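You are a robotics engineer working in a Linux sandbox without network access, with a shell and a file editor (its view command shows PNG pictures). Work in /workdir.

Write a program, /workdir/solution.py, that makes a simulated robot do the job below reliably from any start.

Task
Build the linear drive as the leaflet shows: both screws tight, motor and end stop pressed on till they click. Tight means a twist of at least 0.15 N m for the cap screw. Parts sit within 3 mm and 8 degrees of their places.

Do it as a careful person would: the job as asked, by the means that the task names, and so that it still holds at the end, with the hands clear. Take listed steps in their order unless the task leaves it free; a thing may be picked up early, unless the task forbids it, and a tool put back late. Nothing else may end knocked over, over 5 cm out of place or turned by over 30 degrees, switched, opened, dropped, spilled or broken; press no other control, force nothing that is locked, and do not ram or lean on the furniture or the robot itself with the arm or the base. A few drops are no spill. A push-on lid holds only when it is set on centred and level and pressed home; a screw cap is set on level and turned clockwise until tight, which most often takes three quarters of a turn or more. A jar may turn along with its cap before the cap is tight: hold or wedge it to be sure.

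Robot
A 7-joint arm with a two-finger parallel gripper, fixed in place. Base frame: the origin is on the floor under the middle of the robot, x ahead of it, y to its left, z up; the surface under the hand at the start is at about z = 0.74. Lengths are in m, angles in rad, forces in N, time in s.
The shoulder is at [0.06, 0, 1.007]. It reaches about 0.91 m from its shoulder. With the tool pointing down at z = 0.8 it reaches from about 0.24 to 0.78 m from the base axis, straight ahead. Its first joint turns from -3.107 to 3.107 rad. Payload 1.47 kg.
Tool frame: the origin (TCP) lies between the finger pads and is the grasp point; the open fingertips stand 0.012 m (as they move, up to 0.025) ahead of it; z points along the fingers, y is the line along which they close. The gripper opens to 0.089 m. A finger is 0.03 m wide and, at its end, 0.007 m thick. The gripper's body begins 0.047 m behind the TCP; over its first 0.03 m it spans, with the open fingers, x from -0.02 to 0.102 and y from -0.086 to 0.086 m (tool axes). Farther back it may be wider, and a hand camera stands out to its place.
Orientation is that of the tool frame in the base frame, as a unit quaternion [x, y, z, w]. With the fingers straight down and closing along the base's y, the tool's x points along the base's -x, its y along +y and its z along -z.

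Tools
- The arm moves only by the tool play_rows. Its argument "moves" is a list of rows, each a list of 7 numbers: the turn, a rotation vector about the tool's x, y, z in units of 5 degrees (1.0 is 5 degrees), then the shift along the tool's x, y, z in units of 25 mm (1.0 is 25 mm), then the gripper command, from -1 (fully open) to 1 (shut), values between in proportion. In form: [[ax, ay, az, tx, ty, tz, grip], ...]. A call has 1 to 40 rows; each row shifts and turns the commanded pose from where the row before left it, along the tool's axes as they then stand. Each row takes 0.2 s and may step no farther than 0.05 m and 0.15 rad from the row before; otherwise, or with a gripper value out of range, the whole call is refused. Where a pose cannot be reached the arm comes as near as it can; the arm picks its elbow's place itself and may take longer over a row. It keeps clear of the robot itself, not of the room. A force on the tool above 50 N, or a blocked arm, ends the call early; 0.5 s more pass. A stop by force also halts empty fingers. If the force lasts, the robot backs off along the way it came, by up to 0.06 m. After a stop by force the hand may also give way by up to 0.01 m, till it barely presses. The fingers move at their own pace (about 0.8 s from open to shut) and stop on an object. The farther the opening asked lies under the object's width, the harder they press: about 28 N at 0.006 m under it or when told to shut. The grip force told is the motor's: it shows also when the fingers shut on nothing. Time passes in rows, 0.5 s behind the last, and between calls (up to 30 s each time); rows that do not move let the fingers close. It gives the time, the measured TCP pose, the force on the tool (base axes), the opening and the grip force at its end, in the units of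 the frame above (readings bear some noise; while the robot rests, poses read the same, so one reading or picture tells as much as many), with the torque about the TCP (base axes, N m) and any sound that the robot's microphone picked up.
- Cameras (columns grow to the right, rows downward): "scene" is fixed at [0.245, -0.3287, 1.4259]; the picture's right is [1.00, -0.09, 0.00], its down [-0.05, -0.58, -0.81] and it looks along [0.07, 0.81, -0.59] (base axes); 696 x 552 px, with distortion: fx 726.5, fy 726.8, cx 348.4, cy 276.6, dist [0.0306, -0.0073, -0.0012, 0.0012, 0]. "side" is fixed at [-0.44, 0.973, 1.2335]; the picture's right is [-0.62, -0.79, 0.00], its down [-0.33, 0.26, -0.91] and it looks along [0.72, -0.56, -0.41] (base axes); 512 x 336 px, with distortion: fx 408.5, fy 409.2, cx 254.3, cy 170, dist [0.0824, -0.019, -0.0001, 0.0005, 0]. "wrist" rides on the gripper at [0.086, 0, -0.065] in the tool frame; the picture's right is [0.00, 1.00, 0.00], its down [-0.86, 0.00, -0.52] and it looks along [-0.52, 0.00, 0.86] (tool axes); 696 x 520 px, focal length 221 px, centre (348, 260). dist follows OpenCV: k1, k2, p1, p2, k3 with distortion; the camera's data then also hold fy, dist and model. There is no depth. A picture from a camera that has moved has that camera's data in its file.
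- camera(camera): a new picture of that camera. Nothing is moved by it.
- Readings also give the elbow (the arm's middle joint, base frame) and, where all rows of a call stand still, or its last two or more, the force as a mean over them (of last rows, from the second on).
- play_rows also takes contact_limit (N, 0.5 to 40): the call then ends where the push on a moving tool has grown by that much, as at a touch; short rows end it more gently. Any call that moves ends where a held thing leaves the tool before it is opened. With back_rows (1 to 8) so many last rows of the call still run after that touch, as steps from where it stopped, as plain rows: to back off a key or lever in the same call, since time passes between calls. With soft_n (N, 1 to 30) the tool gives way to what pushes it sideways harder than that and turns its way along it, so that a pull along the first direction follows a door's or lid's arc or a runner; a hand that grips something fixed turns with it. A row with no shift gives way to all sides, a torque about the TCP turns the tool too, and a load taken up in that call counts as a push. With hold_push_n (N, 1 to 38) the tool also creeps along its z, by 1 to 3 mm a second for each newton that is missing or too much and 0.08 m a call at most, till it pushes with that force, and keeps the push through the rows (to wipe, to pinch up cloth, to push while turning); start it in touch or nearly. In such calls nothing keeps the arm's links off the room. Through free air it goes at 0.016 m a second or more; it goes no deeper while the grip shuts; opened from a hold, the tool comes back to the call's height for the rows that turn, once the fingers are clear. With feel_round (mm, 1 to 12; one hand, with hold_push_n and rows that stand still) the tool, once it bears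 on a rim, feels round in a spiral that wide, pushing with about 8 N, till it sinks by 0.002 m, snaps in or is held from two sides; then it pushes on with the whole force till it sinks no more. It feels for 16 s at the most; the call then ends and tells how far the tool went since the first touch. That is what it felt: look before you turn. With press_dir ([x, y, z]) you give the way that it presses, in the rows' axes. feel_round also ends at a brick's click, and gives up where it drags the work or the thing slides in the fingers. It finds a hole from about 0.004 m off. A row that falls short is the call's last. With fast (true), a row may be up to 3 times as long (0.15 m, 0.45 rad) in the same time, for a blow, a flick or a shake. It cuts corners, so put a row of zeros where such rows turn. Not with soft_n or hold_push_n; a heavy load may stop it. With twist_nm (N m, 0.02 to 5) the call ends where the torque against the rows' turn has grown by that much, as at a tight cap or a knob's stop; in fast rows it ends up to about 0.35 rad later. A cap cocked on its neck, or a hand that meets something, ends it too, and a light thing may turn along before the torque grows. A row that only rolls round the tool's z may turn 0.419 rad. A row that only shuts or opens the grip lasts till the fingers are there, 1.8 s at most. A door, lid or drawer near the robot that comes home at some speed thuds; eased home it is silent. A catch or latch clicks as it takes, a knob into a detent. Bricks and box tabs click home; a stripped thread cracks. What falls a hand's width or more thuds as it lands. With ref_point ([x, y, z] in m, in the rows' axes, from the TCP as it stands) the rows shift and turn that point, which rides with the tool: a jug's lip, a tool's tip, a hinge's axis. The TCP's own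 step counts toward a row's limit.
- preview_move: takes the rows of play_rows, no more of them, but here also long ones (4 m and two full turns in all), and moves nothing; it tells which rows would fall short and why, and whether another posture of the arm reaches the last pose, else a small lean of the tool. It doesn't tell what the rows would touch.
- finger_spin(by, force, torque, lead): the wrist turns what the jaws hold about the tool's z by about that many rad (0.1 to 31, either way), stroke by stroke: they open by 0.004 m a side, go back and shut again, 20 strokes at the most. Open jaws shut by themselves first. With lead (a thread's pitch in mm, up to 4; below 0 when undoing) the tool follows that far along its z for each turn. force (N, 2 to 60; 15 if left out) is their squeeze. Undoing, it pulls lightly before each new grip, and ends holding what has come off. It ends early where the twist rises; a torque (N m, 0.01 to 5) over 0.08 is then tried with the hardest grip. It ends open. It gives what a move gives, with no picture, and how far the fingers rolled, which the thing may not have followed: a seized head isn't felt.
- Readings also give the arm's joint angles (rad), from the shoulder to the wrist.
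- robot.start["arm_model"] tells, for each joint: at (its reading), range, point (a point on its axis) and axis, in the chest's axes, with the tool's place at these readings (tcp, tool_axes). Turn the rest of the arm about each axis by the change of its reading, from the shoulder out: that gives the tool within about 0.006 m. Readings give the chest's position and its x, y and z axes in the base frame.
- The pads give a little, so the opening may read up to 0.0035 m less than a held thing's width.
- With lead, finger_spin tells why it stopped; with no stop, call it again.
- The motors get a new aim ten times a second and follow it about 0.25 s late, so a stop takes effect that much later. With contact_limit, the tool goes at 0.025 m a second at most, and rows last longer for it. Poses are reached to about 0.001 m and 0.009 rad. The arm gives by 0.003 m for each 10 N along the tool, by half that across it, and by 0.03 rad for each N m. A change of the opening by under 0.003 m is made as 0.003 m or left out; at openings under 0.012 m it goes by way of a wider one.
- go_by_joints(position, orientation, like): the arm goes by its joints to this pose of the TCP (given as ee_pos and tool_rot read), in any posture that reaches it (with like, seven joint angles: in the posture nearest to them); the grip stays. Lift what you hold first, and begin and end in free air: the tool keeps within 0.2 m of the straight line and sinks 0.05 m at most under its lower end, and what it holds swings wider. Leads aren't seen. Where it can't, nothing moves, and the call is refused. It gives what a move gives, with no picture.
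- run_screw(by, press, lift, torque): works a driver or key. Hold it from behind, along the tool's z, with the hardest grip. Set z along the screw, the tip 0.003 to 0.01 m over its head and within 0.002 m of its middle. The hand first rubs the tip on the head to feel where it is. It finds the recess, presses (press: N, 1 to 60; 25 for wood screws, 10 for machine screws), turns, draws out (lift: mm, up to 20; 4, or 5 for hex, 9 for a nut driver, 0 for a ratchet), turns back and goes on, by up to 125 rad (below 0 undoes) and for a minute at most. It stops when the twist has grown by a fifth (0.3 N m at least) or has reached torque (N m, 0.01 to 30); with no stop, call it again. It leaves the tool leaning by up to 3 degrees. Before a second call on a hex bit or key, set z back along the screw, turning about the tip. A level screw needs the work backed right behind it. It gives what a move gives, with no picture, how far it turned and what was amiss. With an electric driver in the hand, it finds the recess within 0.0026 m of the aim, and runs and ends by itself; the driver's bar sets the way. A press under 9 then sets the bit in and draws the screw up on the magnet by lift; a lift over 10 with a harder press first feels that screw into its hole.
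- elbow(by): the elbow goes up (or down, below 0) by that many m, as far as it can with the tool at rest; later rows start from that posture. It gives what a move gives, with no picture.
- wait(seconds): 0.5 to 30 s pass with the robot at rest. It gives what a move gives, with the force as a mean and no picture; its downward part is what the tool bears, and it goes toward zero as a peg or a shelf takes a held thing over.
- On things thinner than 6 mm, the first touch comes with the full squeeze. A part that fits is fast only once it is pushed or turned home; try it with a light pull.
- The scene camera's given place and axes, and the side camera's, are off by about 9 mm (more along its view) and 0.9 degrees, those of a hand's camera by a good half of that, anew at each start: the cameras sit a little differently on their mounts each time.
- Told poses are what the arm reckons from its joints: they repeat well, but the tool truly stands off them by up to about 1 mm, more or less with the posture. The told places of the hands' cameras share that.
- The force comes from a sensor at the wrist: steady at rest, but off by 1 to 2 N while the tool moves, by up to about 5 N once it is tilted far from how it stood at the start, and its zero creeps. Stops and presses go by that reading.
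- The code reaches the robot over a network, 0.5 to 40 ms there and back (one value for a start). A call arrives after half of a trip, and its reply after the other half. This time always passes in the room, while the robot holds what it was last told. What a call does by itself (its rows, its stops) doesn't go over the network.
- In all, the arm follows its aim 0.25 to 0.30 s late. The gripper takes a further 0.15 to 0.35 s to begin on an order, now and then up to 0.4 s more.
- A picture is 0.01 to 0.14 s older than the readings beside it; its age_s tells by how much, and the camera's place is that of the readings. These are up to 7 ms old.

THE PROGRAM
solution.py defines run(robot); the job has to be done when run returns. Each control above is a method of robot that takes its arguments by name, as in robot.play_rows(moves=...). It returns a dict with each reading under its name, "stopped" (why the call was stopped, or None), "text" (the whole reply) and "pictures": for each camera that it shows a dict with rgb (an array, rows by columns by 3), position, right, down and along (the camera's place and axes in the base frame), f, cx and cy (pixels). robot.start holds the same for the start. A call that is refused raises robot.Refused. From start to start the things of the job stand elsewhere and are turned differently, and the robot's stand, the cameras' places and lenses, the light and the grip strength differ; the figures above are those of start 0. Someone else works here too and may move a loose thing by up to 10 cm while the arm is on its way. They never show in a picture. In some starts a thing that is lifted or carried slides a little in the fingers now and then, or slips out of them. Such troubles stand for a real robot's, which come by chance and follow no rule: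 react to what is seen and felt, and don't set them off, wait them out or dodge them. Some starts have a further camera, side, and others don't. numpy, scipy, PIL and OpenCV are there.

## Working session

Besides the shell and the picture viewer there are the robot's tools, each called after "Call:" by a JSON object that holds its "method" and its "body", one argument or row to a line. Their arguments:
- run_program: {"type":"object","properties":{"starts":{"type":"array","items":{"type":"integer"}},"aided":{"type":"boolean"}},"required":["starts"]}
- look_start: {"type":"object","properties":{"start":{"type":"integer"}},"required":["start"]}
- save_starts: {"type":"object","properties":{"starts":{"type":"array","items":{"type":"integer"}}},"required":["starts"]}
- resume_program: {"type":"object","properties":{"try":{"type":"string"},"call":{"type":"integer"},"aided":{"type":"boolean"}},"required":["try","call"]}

Start 0 reads:
time_s: 0.0
ee_pos: [0.201, 0.3245, 1.0155]
tool_rot: [0.0, 1.0, 0.0, 0.0]
ft_force: [0.0, 0.0, 0.0]
ft_torque: [0.0, 0.0, 0.0]
gripper_width: 0.0887
finger_force: 0.1
joint angles: [1.182, -0.421, -0.017, 2.309, -0.007, 1.253, -1.974]
elbow: [0.0341, -0.0671, 1.296]
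chest position: [0.0001, -0.0001, 1.0069]
chest axes: [[1.0, 0.0, 0.0], [0.0, 1.0, 0.0], [0.0, 0.0, 1.0]]
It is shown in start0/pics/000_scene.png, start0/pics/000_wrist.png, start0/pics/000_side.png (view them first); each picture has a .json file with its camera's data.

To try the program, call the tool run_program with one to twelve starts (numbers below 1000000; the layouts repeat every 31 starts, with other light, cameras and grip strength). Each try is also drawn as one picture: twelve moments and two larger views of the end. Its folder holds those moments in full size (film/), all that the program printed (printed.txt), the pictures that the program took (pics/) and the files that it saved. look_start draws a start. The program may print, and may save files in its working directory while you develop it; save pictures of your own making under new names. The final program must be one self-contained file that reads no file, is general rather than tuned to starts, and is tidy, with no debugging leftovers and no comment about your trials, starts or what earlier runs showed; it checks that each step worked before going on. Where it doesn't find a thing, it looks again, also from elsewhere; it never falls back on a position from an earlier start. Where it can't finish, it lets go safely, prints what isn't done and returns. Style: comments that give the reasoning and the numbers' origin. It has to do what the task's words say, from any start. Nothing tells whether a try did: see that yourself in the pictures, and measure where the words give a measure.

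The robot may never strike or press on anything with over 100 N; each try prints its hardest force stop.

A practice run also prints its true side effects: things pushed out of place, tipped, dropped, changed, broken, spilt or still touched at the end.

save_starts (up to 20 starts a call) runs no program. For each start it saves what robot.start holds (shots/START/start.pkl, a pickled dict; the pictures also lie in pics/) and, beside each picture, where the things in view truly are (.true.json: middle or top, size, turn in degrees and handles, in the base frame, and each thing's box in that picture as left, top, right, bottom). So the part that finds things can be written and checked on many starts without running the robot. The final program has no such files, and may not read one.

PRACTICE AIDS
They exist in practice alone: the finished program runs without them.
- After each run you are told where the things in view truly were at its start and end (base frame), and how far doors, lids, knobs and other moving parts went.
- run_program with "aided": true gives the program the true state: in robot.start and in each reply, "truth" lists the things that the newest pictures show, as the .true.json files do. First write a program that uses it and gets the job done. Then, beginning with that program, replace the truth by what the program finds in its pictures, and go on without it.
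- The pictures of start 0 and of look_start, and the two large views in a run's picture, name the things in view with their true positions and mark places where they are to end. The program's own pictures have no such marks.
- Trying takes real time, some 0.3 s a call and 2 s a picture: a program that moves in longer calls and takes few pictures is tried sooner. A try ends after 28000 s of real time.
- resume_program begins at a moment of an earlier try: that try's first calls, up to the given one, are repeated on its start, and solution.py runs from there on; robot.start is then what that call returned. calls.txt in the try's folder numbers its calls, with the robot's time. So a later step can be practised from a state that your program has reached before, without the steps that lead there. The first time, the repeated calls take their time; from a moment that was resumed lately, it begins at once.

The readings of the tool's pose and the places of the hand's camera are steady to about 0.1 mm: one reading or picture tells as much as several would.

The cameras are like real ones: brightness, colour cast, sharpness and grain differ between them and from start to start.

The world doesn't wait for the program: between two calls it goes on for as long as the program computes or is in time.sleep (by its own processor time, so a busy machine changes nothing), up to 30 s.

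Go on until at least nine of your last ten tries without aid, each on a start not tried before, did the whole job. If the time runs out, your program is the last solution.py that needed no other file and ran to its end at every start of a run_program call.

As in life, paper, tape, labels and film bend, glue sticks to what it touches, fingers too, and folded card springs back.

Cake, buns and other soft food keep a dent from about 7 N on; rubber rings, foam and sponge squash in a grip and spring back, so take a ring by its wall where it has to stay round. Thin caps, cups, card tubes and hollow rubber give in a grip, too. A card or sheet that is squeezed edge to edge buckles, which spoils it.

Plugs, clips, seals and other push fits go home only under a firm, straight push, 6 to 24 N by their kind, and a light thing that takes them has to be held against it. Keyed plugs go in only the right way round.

```bash
cd /workdir; ls -laR . | head -50; cat start0/pics/*.json; nproc; free -g; python3 -V
```

```text
.:
total 16
drwxr-xr-x  4 agent agent 4096 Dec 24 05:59 .
drwxr-xr-x 22 root  root  4096 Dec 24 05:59 ..
drwxr-xr-x  2 agent agent 4096 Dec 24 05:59 pics
drwxr-xr-x  3 agent agent 4096 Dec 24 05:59 start0

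./pics:
total 8
drwxr-xr-x 2 agent agent 4096 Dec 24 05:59 .
drwxr-xr-x 4 agent agent 4096 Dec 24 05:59 ..

./start0:
total 12
drwxr-xr-x 3 agent agent 4096 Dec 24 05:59 .
drwxr-xr-x 4 agent agent 4096 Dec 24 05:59 ..
drwxr-xr-x 2 agent agent 4096 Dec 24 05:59 pics

./start0/pics:
total 1320
drwxr-xr-x 2 agent agent   4096 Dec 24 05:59 .
drwxr-xr-x 3 agent agent   4096 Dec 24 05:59 ..
-rw-r--r-- 1 agent agent    276 Jan  1  1970 000_scene.json
-rw-r--r-- 1 agent agent 478107 Jan  1  1970 000_scene.png
-rw-r--r-- 1 agent agent    275 Jan  1  1970 000_side.json
-rw-r--r-- 1 agent agent 268946 Jan  1  1970 000_side.png
-rw-r--r-- 1 agent agent    197 Jan  1  1970 000_wrist.json
-rw-r--r-- 1 agent agent 579601 Jan  1  1970 000_wrist.png
{"position": [0.245, -0.3287, 1.4259], "right": [0.9962, -0.0877, 0.0], "down": [-0.0515, -0.5848, -0.8095], "along": [0.071, 0.8064, -0.5871], "f": 726.5, "cx": 348.4, "cy": 276.6, "fy": 726.8, "dist": [0.0306, -0.0073, -0.0012, 0.0012, 0], "model": "radial", "age_s": 0.084}{"position": [-0.44, 0.973, 1.2335], "right": [-0.6183, -0.7859, 0.0], "down": [-0.3257, 0.2562, -0.9101], "along": [0.7153, -0.5627, -0.4144], "f": 408.5, "cx": 254.3, "cy": 170.0, "fy": 409.2, "dist": [0.0824, -0.019, -0.0001, 0.0005, 0], "model": "radial", "age_s": 0.033}{"position": [0.1149, 0.3252, 1.0798], "right": [-0.0003, 1.0, -0.0006], "down": [0.8558, 0.0005, 0.5172], "along": [0.5172, -0.0003, -0.8558], "f": 220.8, "cx": 348.0, "cy": 260.0, "age_s": 0.045}2
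               total        used        free      shared  buff/cache   available
Mem:               3           0           3           0           0           3
Swap:              0           0           0
Python 3.13.15
```

View /workdir/start0/pics/000_scene.png

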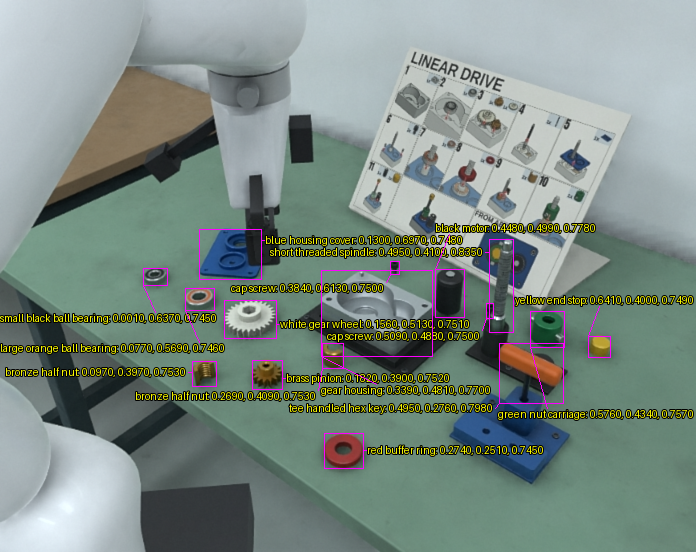

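View /workdir/start0/pics/000_wrist.png

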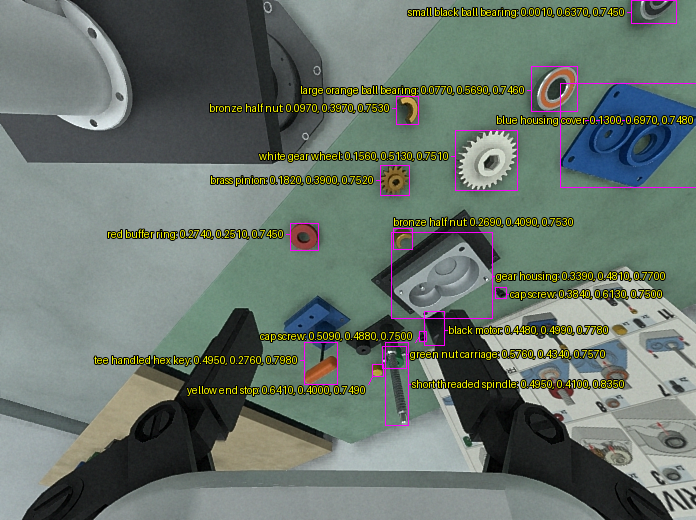

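View /workdir/start0/pics/000_side.png

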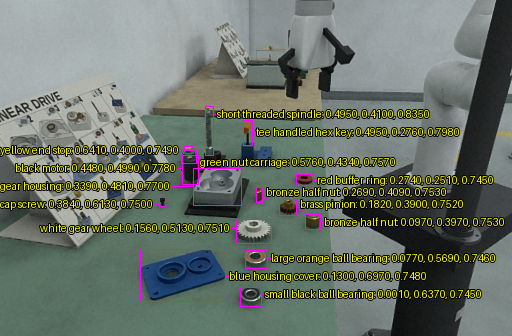

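Call:
{"method": "save_starts", "body": {
  "starts": [0,1,2,3,4,5,6,7,8,9,10,11,12,13,14,15,16,17,18,19]
}}

```text
shots/0: start.pkl, pics/000_scene.true.json, pics/000_wrist.true.json, pics/000_side.true.json
shots/1: start.pkl, pics/000_scene.true.json, pics/000_wrist.true.json, pics/000_side.true.json
shots/2: start.pkl, pics/000_scene.true.json, pics/000_wrist.true.json, pics/000_side.true.json
shots/3: start.pkl, pics/000_scene.true.json, pics/000_wrist.true.json, pics/000_side.true.json
shots/4: start.pkl, pics/000_scene.true.json, pics/000_wrist.true.json, pics/000_side.true.json
shots/5: start.pkl, pics/000_scene.true.json, pics/000_wrist.true.json, pics/000_side.true.json
shots/6: start.pkl, pics/000_scene.true.json, pics/000_wrist.true.json, pics/000_side.true.json
shots/7: start.pkl, pics/000_scene.true.json, pics/000_wrist.true.json, pics/000_side.true.json
shots/8: start.pkl, pics/000_scene.true.json, pics/000_wrist.true.json, pics/000_side.true.json
shots/9: start.pkl, pics/000_scene.true.json, pics/000_wrist.true.json, pics/000_side.true.json
shots/10: start.pkl, pics/000_scene.true.json, pics/000_wrist.true.json, pics/000_side.true.json
shots/11: start.pkl, pics/000_scene.true.json, pics/000_wrist.true.json, pics/000_side.true.json
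shots/12: start.pkl, pics/000_scene.true.json, pics/000_wrist.true.json, pics/000_side.true.json
shots/13: start.pkl, pics/000_scene.true.json, pics/000_wrist.true.json, pics/000_side.true.json
shots/14: start.pkl, pics/000_scene.true.json, pics/000_wrist.true.json, pics/000_side.true.json
shots/15: start.pkl, pics/000_scene.true.json, pics/000_wrist.true.json, pics/000_side.true.json
shots/16: start.pkl, pics/000_scene.true.json, pics/000_wrist.true.json, pics/000_side.true.json
shots/17: start.pkl, pics/000_scene.true.json, pics/000_wrist.true.json, pics/000_side.true.json
shots/18: start.pkl, pics/000_scene.true.json, pics/000_wrist.true.json, pics/000_side.true.json
shots/19: start.pkl, pics/000_scene.true.json, pics/000_wrist.true.json, pics/000_side.true.json
```

```bash
cd /workdir; ls shots/0 shots/0/pics; cat shots/0/pics/000_scene.true.json; echo; python3 -c "
import pickle
d=pickle.load(open('shots/0/start.pkl','rb'))
for k,v in d.items():
    if k=='pictures':
        for c,p in v.items(): print(c,{a:(b if a!='rgb' else b.shape) for a,b in p.items()})
    else: print(k,v)
"; pip list 2>/dev/null
```

```text
shots/0:
pics
start.pkl

shots/0/pics:
000_scene.json
000_scene.png
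000_scene.true.json
000_side.json
000_side.png
000_side.true.json
000_wrist.json
000_wrist.png
000_wrist.true.json
{"time_s": 0.0, "things": [{"name": "small black ball bearing", "centre": [0.001, 0.637, 0.745], "size": [0.035, 0.035, 0.011], "yaw": -68.0, "tilt": 0, "foot_top_z": [0.74, 0.751], "box": [143, 268, 167, 285]}, {"name": "white gear wheel", "centre": [0.156, 0.513, 0.751], "size": [0.075, 0.075, 0.023], "yaw": -1.0, "tilt": 0, "foot_top_z": [0.74, 0.763], "box": [224, 300, 276, 338]}, {"name": "brass pinion", "centre": [0.182, 0.39, 0.752], "size": [0.04, 0.039, 0.024], "yaw": -76.0, "tilt": 0, "foot_top_z": [0.74, 0.764], "box": [252, 360, 282, 389]}, {"name": "short threaded spindle", "centre": [0.495, 0.41, 0.835], "size": [0.02, 0.02, 0.18], "yaw": -45.0, "tilt": 0, "foot_top_z": [0.745, 0.925], "box": [489, 239, 513, 332]}, {"name": "blue housing cover", "centre": [0.13, 0.697, 0.748], "size": [0.136, 0.096, 0.016], "yaw": -103.0, "tilt": 0, "foot_top_z": [0.74, 0.756], "box": [199, 229, 261, 279]}, {"name": "large orange ball bearing", "centre": [0.077, 0.569, 0.746], "size": [0.042, 0.042, 0.012], "yaw": -134.0, "tilt": 0, "foot_top_z": [0.74, 0.752], "box": [185, 288, 214, 310]}, {"name": "red buffer ring", "centre": [0.274, 0.251, 0.745], "size": [0.046, 0.046, 0.01], "yaw": 35.0, "tilt": 0, "foot_top_z": [0.74, 0.75], "box": [324, 433, 363, 468]}, {"name": "bronze half nut", "centre": [0.097, 0.397, 0.753], "size": [0.015, 0.03, 0.026], "yaw": 125.0, "tilt": 0, "foot_top_z": [0.74, 0.766], "box": [192, 361, 216, 386]}, {"name": "bronze half nut", "centre": [0.269, 0.409, 0.753], "size": [0.015, 0.03, 0.026], "yaw": -129.0, "tilt": 0, "foot_top_z": [0.74, 0.766], "box": [322, 343, 343, 368]}, {"name": "green nut carriage", "centre": [0.576, 0.434, 0.757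], "size": [0.04, 0.056, 0.034], "yaw": -151.0, "tilt": 0, "foot_top_z": [0.74, 0.774], "box": [530, 311, 564, 347]}, {"name": "cap screw", "centre": [0.384, 0.613, 0.75], "size": [0.013, 0.013, 0.021], "yaw": 138.0, "tilt": 0, "foot_top_z": [0.74, 0.761], "box": [390, 261, 399, 274]}, {"name": "cap screw", "centre": [0.509, 0.488, 0.75], "size": [0.013, 0.013, 0.021], "yaw": -147.0, "tilt": 0, "foot_top_z": [0.74, 0.761], "box": [486, 303, 493, 318]}, {"name": "yellow end stop", "centre": [0.641, 0.4, 0.749], "size": [0.026, 0.026, 0.018], "yaw": -142.0, "tilt": 0, "foot_top_z": [0.74, 0.758], "box": [588, 336, 610, 357]}, {"name": "black motor", "centre": [0.448, 0.499, 0.778], "size": [0.037, 0.037, 0.076], "yaw": 179.0, "tilt": 0, "foot_top_z": [0.74, 0.816], "box": [435, 269, 464, 317]}, {"name": "gear housing", "centre": [0.339, 0.481, 0.77], "size": [0.136, 0.096, 0.05], "yaw": -45.0, "tilt": 0, "foot_top_z": [0.745, 0.795], "box": [321, 270, 432, 356]}, {"name": "tee handled hex key", "centre": [0.495, 0.276, 0.798], "size": [0.076, 0.018, 0.108], "yaw": -45.0, "tilt": 0, "foot_top_z": [0.744, 0.852], "box": [499, 343, 563, 403]}]}
stopped None
text time_s: 0.0
ee_pos: [0.201, 0.3245, 1.0155]
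tool_rot: [0.0, 1.0, 0.0, 0.0]
ft_force: [0.0, 0.0, 0.0]
ft_torque: [0.0, 0.0, 0.0]
gripper_width: 0.0887
finger_force: 0.1
joint angles: [1.182, -0.421, -0.017, 2.309, -0.007, 1.253, -1.974]
elbow: [0.0341, -0.0671, 1.296]
chest position: [0.0001, -0.0001, 1.0069]
chest axes: [[1.0, 0.0, 0.0], [0.0, 1.0, 0.0], [0.0, 0.0, 1.0]]
time_s 0.0
ee_pos [0.201, 0.3245, 1.0155]
tool_rot [0.0, 1.0, 0.0, 0.0]
ft_force [0.0, 0.0, 0.0]
ft_torque [0.0, 0.0, 0.0]
gripper_width 0.0887
finger_force 0.1
joint angles [1.182, -0.421, -0.017, 2.309, -0.007, 1.253, -1.974]
elbow [0.0341, -0.0671, 1.296]
chest position [0.0001, -0.0001, 1.0069]
chest axes [[1.0, 0.0, 0.0], [0.0, 1.0, 0.0], [0.0, 0.0, 1.0]]
scene {'position': array([ 0.245 , -0.3287,  1.4259]), 'right': array([ 0.9962, -0.0877,  0.    ]), 'down': array([-0.0515, -0.5848, -0.8095]), 'along': array([ 0.071 ,  0.8064, -0.5871]), 'f': 726.5, 'cx': 348.4, 'cy': 276.6, 'fy': 726.8, 'dist': array([ 0.0306, -0.0073, -0.0012,  0.0012,  0.    ]), 'model': 'radial', 'age_s': 0.084, 'rgb': (552, 696, 3)}
wrist {'position': array([0.1149, 0.3252, 1.0798]), 'right': array([-3.e-04,  1.e+00, -6.e-04]), 'down': array([8.558e-01, 5.000e-04, 5.172e-01]), 'along': array([ 5.172e-01, -3.000e-04, -8.558e-01]), 'f': 220.8, 'cx': 348.0, 'cy': 260.0, 'age_s': 0.045, 'rgb': (520, 696, 3)}
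side {'position': array([-0.44  ,  0.973 ,  1.2335]), 'right': array([-0.6183, -0.7859,  0.    ]), 'down': array([-0.3257,  0.2562, -0.9101]), 'along': array([ 0.7153, -0.5627, -0.4144]), 'f': 408.5, 'cx': 254.3, 'cy': 170.0, 'fy': 409.2, 'dist': array([ 0.0824, -0.019 , -0.0001,  0.0005,  0.    ]), 'model': 'radial', 'age_s': 0.033, 'rgb': (336, 512, 3)}
arm_model {'at': [1.18124, -0.42028, -0.0171, 2.30942, -0.00716, 1.25262, -1.97362], 'range': [[-3.05433, 3.05433], [-2.02458, 2.05949], [-3.05433, 3.05433], [-0.05236, 3.15905], [-3.05433, 3.05433], [-1.65806, 3.10669], [-3.05433, 3.05433]], 'point': [[0.06, 0.0, 0.0], [0.06, 0.0, 0.0], [0.0146, -0.1106, 0.2675], [0.0336, -0.0666, 0.2889], [0.1712, 0.2548, 0.2553], [0.1712, 0.2548, 0.2553], [0.201, 0.3246, 0.1583]], 'axis': [[0.0, 0.0, 1.0], [-0.9251, 0.3798, 0.0], [-0.1549, -0.3774, 0.913], [-0.919, 0.3942, 0.007], [0.3723, 0.8737, -0.3131], [-0.9199, 0.3921, 0.0003], [-0.0003, -0.0002, -1.0]], 'slides': [False, False, False, False, False, False, False], 'tcp': [0.2009, 0.3246, 0.0085], 'tool_axes': [[-1.0, 0.0001, 0.0003], [0.0001, 1.0, -0.0002], [-0.0003, -0.0002, -1.0]]}
```

Call:
{"method": "save_starts", "body": {
  "starts": [20,21,22,23,24,25,26,27,28,29,30]
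}}

```text
shots/20: start.pkl, pics/000_scene.true.json, pics/000_wrist.true.json, pics/000_side.true.json
shots/21: start.pkl, pics/000_scene.true.json, pics/000_wrist.true.json, pics/000_side.true.json
shots/22: start.pkl, pics/000_scene.true.json, pics/000_wrist.true.json, pics/000_side.true.json
shots/23: start.pkl, pics/000_scene.true.json, pics/000_wrist.true.json, pics/000_side.true.json
shots/24: start.pkl, pics/000_scene.true.json, pics/000_wrist.true.json, pics/000_side.true.json
shots/25: start.pkl, pics/000_scene.true.json, pics/000_wrist.true.json, pics/000_side.true.json
shots/26: start.pkl, pics/000_scene.true.json, pics/000_wrist.true.json, pics/000_side.true.json
shots/27: start.pkl, pics/000_scene.true.json, pics/000_wrist.true.json, pics/000_side.true.json
shots/28: start.pkl, pics/000_scene.true.json, pics/000_wrist.true.json, pics/000_side.true.json
shots/29: start.pkl, pics/000_scene.true.json, pics/000_wrist.true.json, pics/000_side.true.json
shots/30: start.pkl, pics/000_scene.true.json, pics/000_wrist.true.json, pics/000_side.true.json
```

```bash
cd /workdir; mkdir -p v; python3 -c "
import cv2,numpy as np,scipy,PIL
print(cv2.__version__,np.__version__,scipy.__version__)
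im=cv2.imread('shots/0/pics/000_scene.png')
cv2.imwrite('v/a.png',cv2.resize(im[30:310,340:640],None,fx=4,fy=4,interpolation=cv2.INTER_CUBIC))
cv2.imwrite('v/b.png',cv2.resize(im[200:500,130:630],None,fx=3,fy=3,interpolation=cv2.INTER_CUBIC))
"; which gcc g++ cc; python3 -c "import torch" ; python3 -c "import numba"; python3 -c "import matplotlib"; python3 -c "import sklearn"
```

```text
4.12.0 2.3.5 1.16.1which: no gcc in (/usr/local/sbin:/usr/local/bin:/usr/sbin:/usr/bin:/sbin:/bin)
which: no g++ in (/usr/local/sbin:/usr/local/bin:/usr/sbin:/usr/bin:/sbin:/bin)
which: no cc in (/usr/local/sbin:/usr/local/bin:/usr/sbin:/usr/bin:/sbin:/bin)
Traceback (most recent call last):
  File "<string>", line 1, in <module>
    import torch
ModuleNotFoundError: No module named 'torch'
Traceback (most recent call last):
  File "<string>", line 1, in <module>
    import numba
ModuleNotFoundError: No module named 'numba'
Traceback (most recent call last):
  File "<string>", line 1, in <module>
    import matplotlib
ModuleNotFoundError: No module named 'matplotlib'
Traceback (most recent call last):
  File "<string>", line 1, in <module>
    import sklearn
ModuleNotFoundError: No module named 'sklearn'
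```

View /workdir/v/a.png

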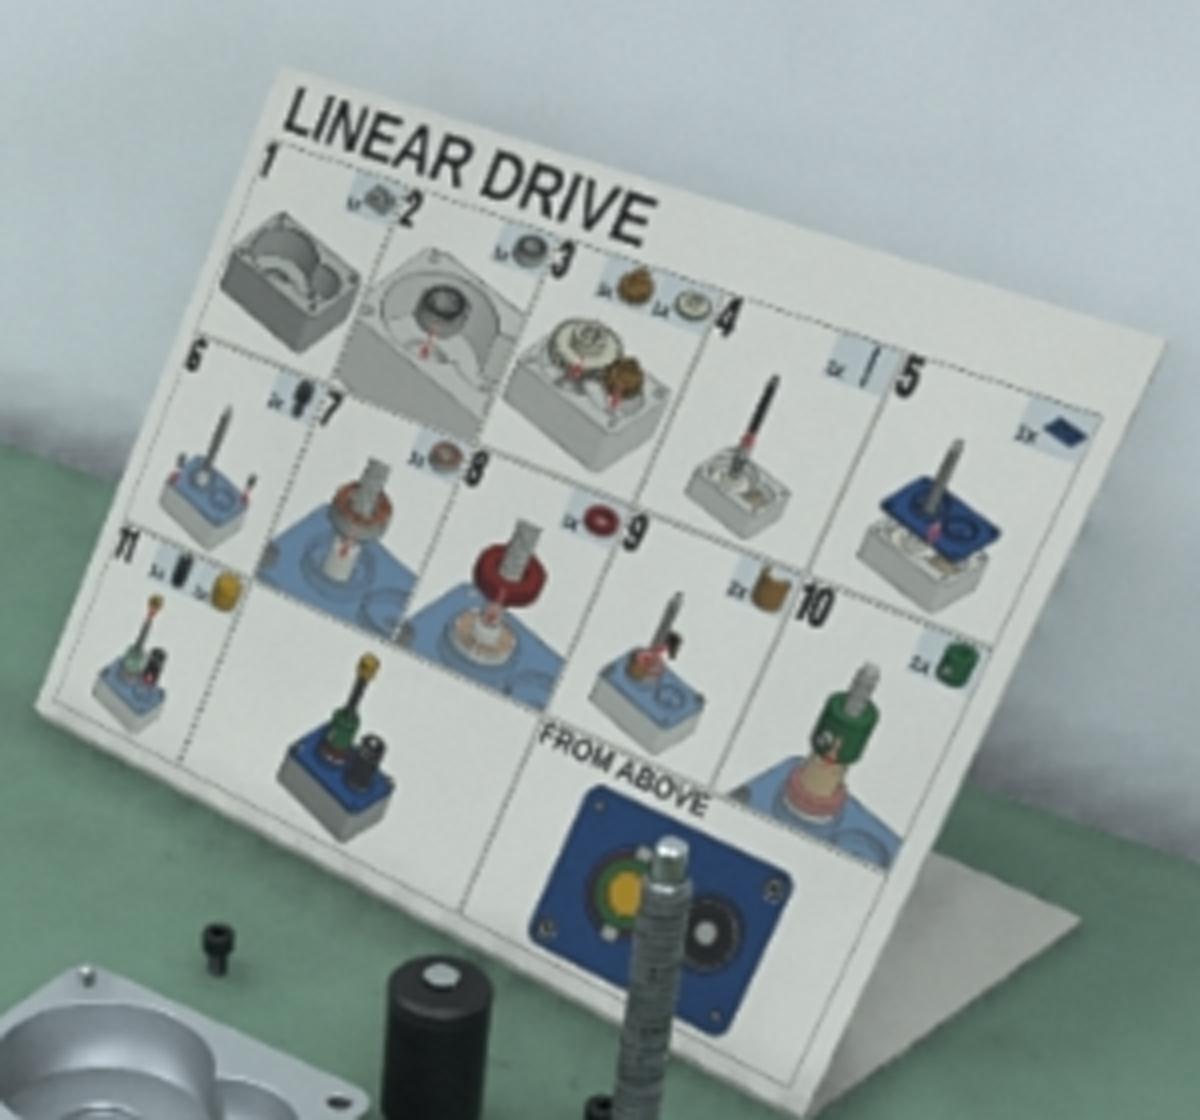

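View /workdir/v/b.png

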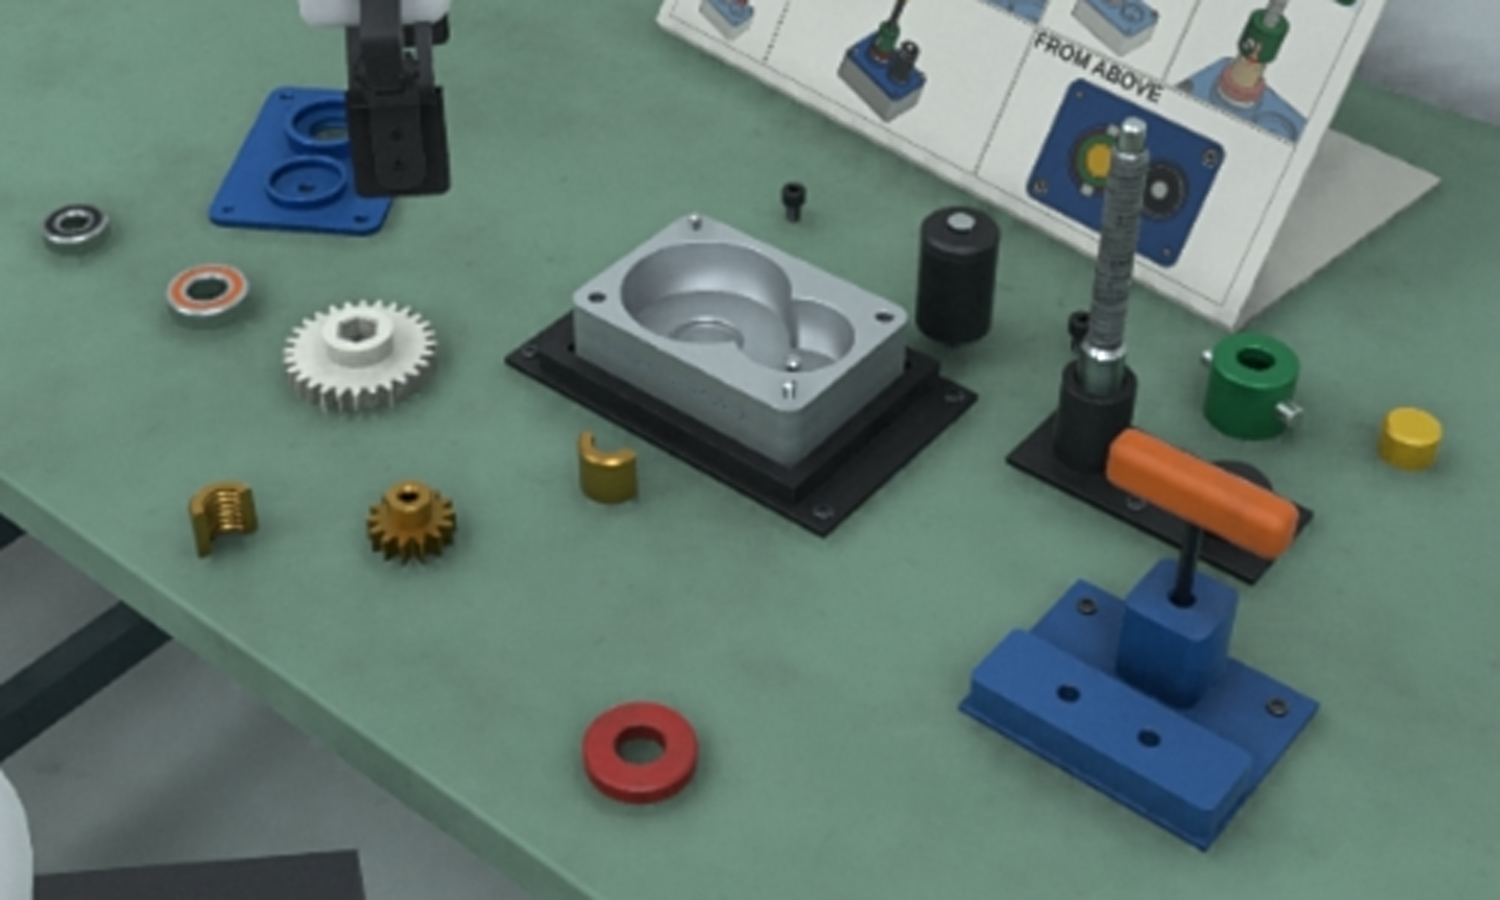

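```bash
cd /workdir; python3 -c "
import cv2,numpy as np,json,pickle,glob
for g in range(0,31,6):
    ims=[]
    for s in range(g,g+6):
        try:
            im=cv2.imread(f'shots/{s}/pics/000_scene.png'); cv2.putText(im,str(s),(10,40),0,1.2,(0,0,255),2)
        except: im=np.zeros((552,696,3),np.uint8)
        ims.append(cv2.resize(im,(696,552)))
    cv2.imwrite(f'v/sc{g}.png',np.vstack([np.hstack(ims[:3]),np.hstack(ims[3:])]))
for s in range(31):
    d=pickle.load(open(f'shots/{s}/start.pkl','rb'))
    T={}
    for f in glob.glob(f'shots/{s}/pics/*.true.json'):
        for t in json.load(open(f))['things']:
            T[(t['name'],tuple(t['centre']))]=t
    names=sorted(k[0] for k in T)
    h=[t for k,t in T.items() if k[0]=='gear housing'][0]
    print(s,d['ee_pos'],d['tool_rot'],d['chest position'],list(d['pictures']),len(T),h['centre'],h['yaw'],h['size'],d['pictures']['wrist']['f'],d['pictures']['wrist']['rgb'].shape)
    if s==0: n0=names
    elif names!=n0: print('    ',set(names)^set(n0))
"
```

```text
[ WARN:0@0.887] global loadsave.cpp:275 findDecoder imread_('shots/31/pics/000_scene.png'): can't open/read file: check file path/integrity
Traceback (most recent call last):
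  File "<string>", line 9, in <module>
    ims.append(cv2.resize(im,(696,552)))
               ~~~~~~~~~~^^^^^^^^^^^^^^
cv2.error: OpenCV(4.12.0) /io/opencv/modules/imgproc/src/resize.cpp:4208: error: (-215:Assertion failed) !ssize.empty() in function 'resize'
```

View /workdir/v/sc0.png

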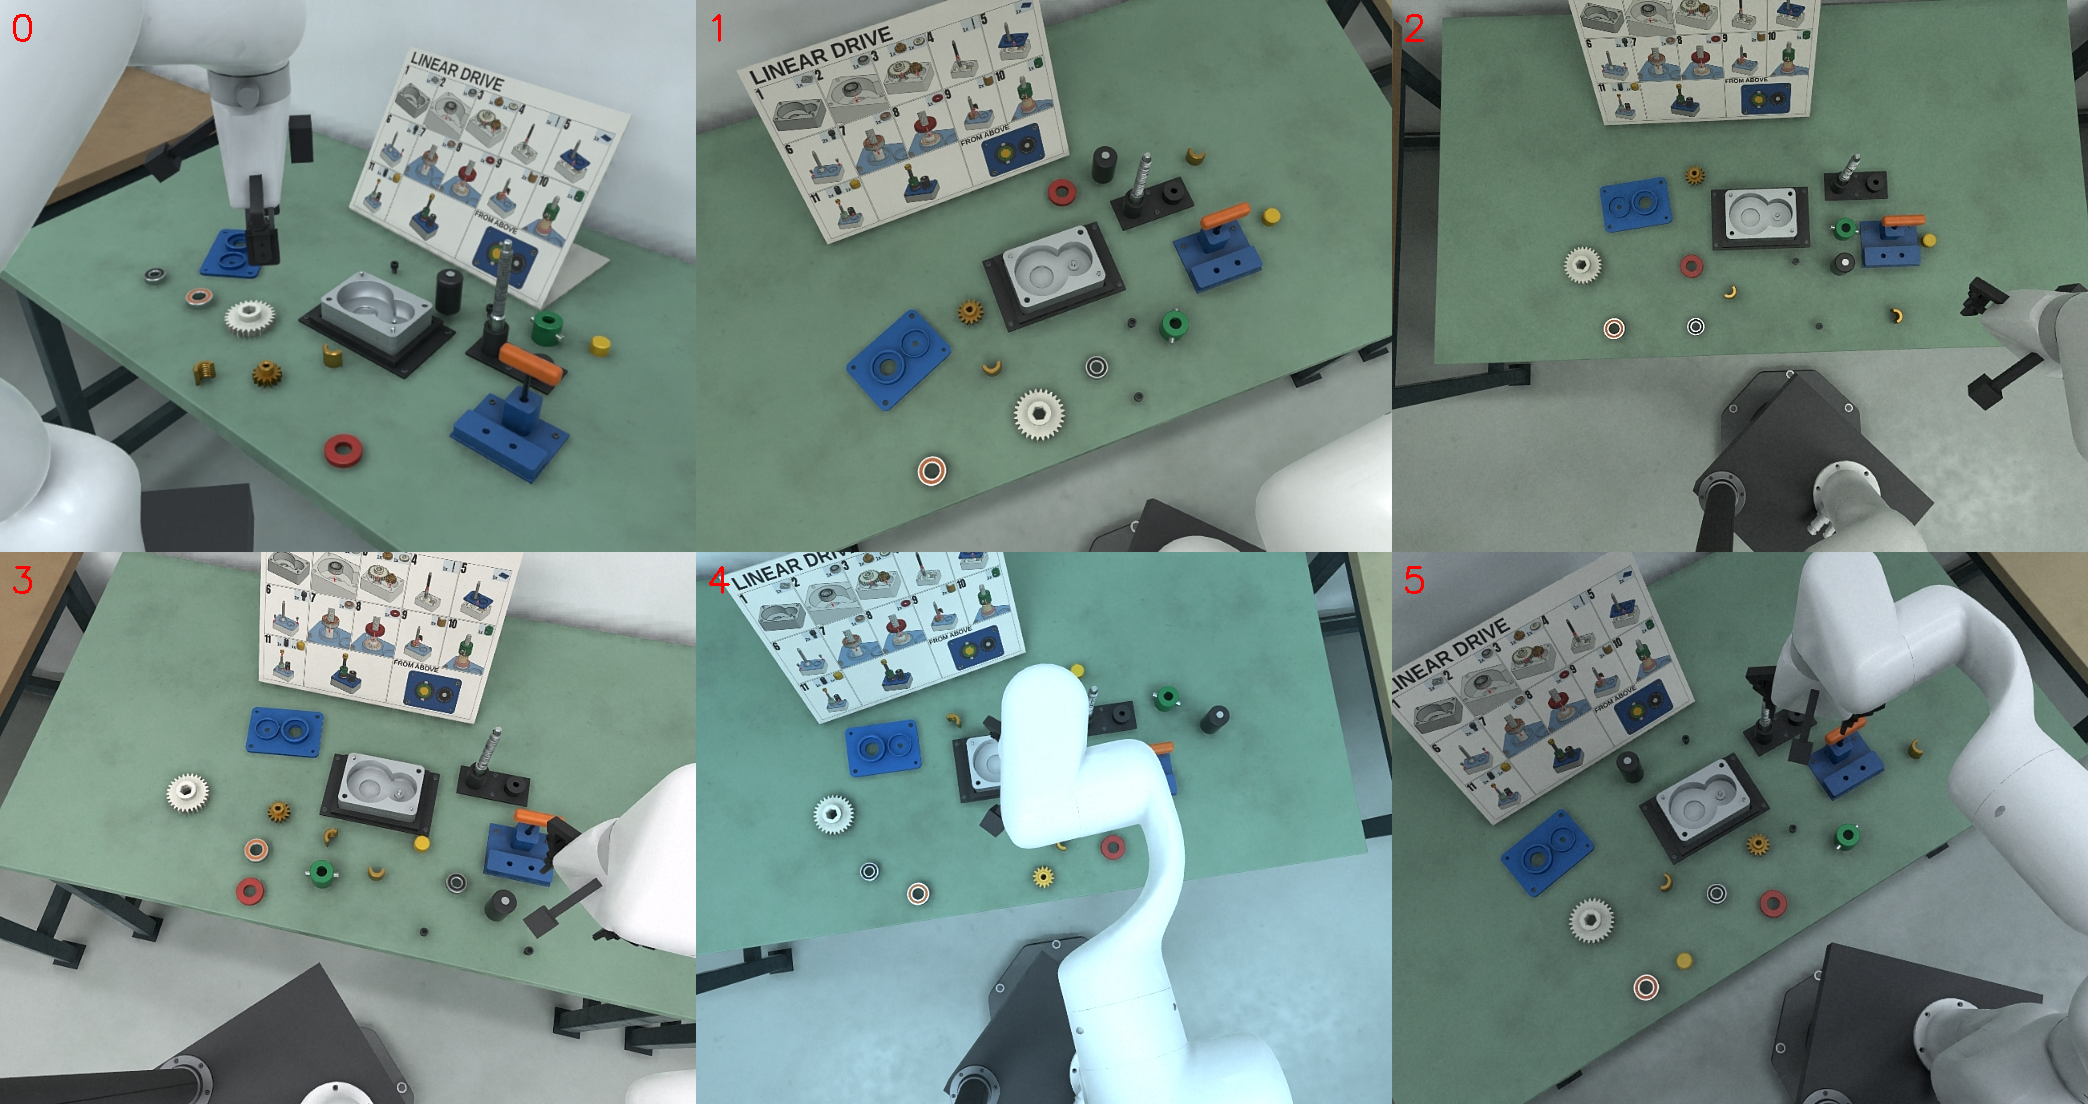

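```bash
cd /workdir; cat > st.py <<'E'
import cv2,numpy as np,json,pickle,glob
def truth(s):
    T={}
    for f in glob.glob(f'shots/{s}/pics/*.true.json'):
        for t in json.load(open(f))['things']:
            T[(t['name'],tuple(t['centre']))]=t
    return list(T.values())
def start(s): return pickle.load(open(f'shots/{s}/start.pkl','rb'))
E
python3 -c "
from st import *
rel={}
for s in range(31):
    d=start(s);T=truth(s)
    names=sorted(t['name'] for t in T)
    h=[t for t in T if t['name']=='gear housing'][0]
    print(s,d['ee_pos'],d['tool_rot'],d['chest position'][2],list(d['pictures'])[2:],len(T),h['centre'],h['yaw'],d['pictures']['wrist']['f'],d['pictures']['wrist']['rgb'].shape[:2])
    if s==0: n0=names
    elif names!=n0: print('    ',set(names)^set(n0))
    a=np.radians(h['yaw']);R=np.array([[np.cos(a),np.sin(a)],[-np.sin(a),np.cos(a)]])
    for t in T:
        p=R@(np.array(t['centre'][:2])-h['centre'][:2])
        rel.setdefault(t['name'],[]).append([*p,t['centre'][2]-h['centre'][2],(t['yaw']-h['yaw']+180)%360-180,np.hypot(t['centre'][0]-.06,t['centre'][1]),*t['size'],t['tilt']])
np.set_printoptions(precision=3,suppress=True,linewidth=200)
for k,v in rel.items():
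    v=np.array(v);print(k,len(v));print('  ',v.min(0));print('  ',v.max(0))
"
```

```text
0 [0.201, 0.3245, 1.0155] [0.0, 1.0, 0.0, 0.0] 1.0069 ['side'] 16 [0.339, 0.481, 0.77] -45.0 220.8 (520, 696)Traceback (most recent call last):
  File "<string>", line 7, in <module>
    h=[t for t in T if t['name']=='gear housing'][0]
      ~~~~~~~~~~~~~~~~~~~~~~~~~~~~~~~~~~~~~~~~~~~^^^
IndexError: list index out of range
```

```bash
cd /workdir; python3 -c "
from st import *
for t in truth(1): print(t)
for s in range(31): print(s, sorted(set(t['name'] for t in truth(s))-set(t['name'] for t in truth(0))))
"
```

```text
{'name': 'small black ball bearing', 'centre': [0.301, 0.362, 0.745], 'size': [0.035, 0.035, 0.011], 'yaw': 133.0, 'tilt': 0, 'foot_top_z': [0.74, 0.751], 'box': [388, 356, 412, 380]}
{'name': 'white gear wheel', 'centre': [0.202, 0.411, 0.751], 'size': [0.075, 0.075, 0.023], 'yaw': -31.0, 'tilt': 0, 'foot_top_z': [0.74, 0.763], 'box': [318, 389, 369, 441]}
{'name': 'brass pinion', 'centre': [0.301, 0.572, 0.752], 'size': [0.04, 0.039, 0.024], 'yaw': 8.0, 'tilt': 0, 'foot_top_z': [0.74, 0.764], 'box': [261, 299, 288, 325]}
{'name': 'short threaded spindle', 'centre': [0.566, 0.41, 0.835], 'size': [0.02, 0.02, 0.18], 'yaw': -45.0, 'tilt': 0, 'foot_top_z': [0.745, 0.925], 'box': [433, 152, 456, 205]}
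{'name': 'blue housing cover', 'centre': [0.191, 0.639, 0.748], 'size': [0.136, 0.096, 0.016], 'yaw': -21.0, 'tilt': 0, 'foot_top_z': [0.74, 0.756], 'box': [150, 309, 255, 411]}
{'name': 'large orange ball bearing', 'centre': [0.067, 0.517, 0.746], 'size': [0.042, 0.042, 0.012], 'yaw': 3.0, 'tilt': 0, 'foot_top_z': [0.74, 0.752], 'box': [221, 456, 252, 487]}
{'name': 'red buffer ring', 'centre': [0.547, 0.527, 0.745], 'size': [0.046, 0.046, 0.01], 'yaw': -109.0, 'tilt': 0, 'foot_top_z': [0.74, 0.75], 'box': [352, 179, 380, 206]}
{'name': 'bronze half nut', 'centre': [0.233, 0.501, 0.753], 'size': [0.015, 0.03, 0.026], 'yaw': -139.0, 'tilt': 0, 'foot_top_z': [0.74, 0.766], 'box': [285, 361, 306, 377]}
{'name': 'bronze half nut', 'centre': [0.691, 0.351, 0.753], 'size': [0.015, 0.03, 0.026], 'yaw': -177.0, 'tilt': 0, 'foot_top_z': [0.74, 0.766], 'box': [490, 147, 510, 166]}
{'name': 'green nut carriage', 'centre': [0.406, 0.28, 0.757], 'size': [0.04, 0.056, 0.034], 'yaw': -77.0, 'tilt': 0, 'foot_top_z': [0.74, 0.774], 'box': [463, 308, 493, 345]}
{'name': 'cap screw', 'centre': [0.385, 0.339, 0.75], 'size': [0.013, 0.013, 0.021], 'yaw': -90.0, 'tilt': 0, 'foot_top_z': [0.74, 0.761], 'box': [432, 318, 440, 328]}
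{'name': 'cap screw', 'centre': [0.284, 0.288, 0.75], 'size': [0.013, 0.013, 0.021], 'yaw': -61.0, 'tilt': 0, 'foot_top_z': [0.74, 0.761], 'box': [438, 392, 448, 401]}
{'name': 'yellow end stop', 'centre': [0.643, 0.203, 0.749], 'size': [0.026, 0.026, 0.018], 'yaw': 143.0, 'tilt': 0, 'foot_top_z': [0.74, 0.758], 'box': [565, 207, 585, 227]}
{'name': 'black motor', 'centre': [0.601, 0.478, 0.778], 'size': [0.037, 0.037, 0.076], 'yaw': -135.0, 'tilt': 0, 'foot_top_z': [0.74, 0.816], 'box': [395, 146, 421, 184]}
{'name': 'tee handled hex key', 'centre': [0.566, 0.276, 0.798], 'size': [0.076, 0.018, 0.108], 'yaw': -45.0, 'tilt': 0, 'foot_top_z': [0.744, 0.852], 'box': [504, 202, 555, 234]}
0 []
1 []
2 []
3 []
4 []
5 []
6 []
7 []
8 []
9 []
10 []
11 []
12 []
13 []
14 []
15 []
16 []
17 []
18 []
19 []
20 []
21 []
22 []
23 []
24 []
25 []
26 []
27 []
28 []
29 []
30 []
```

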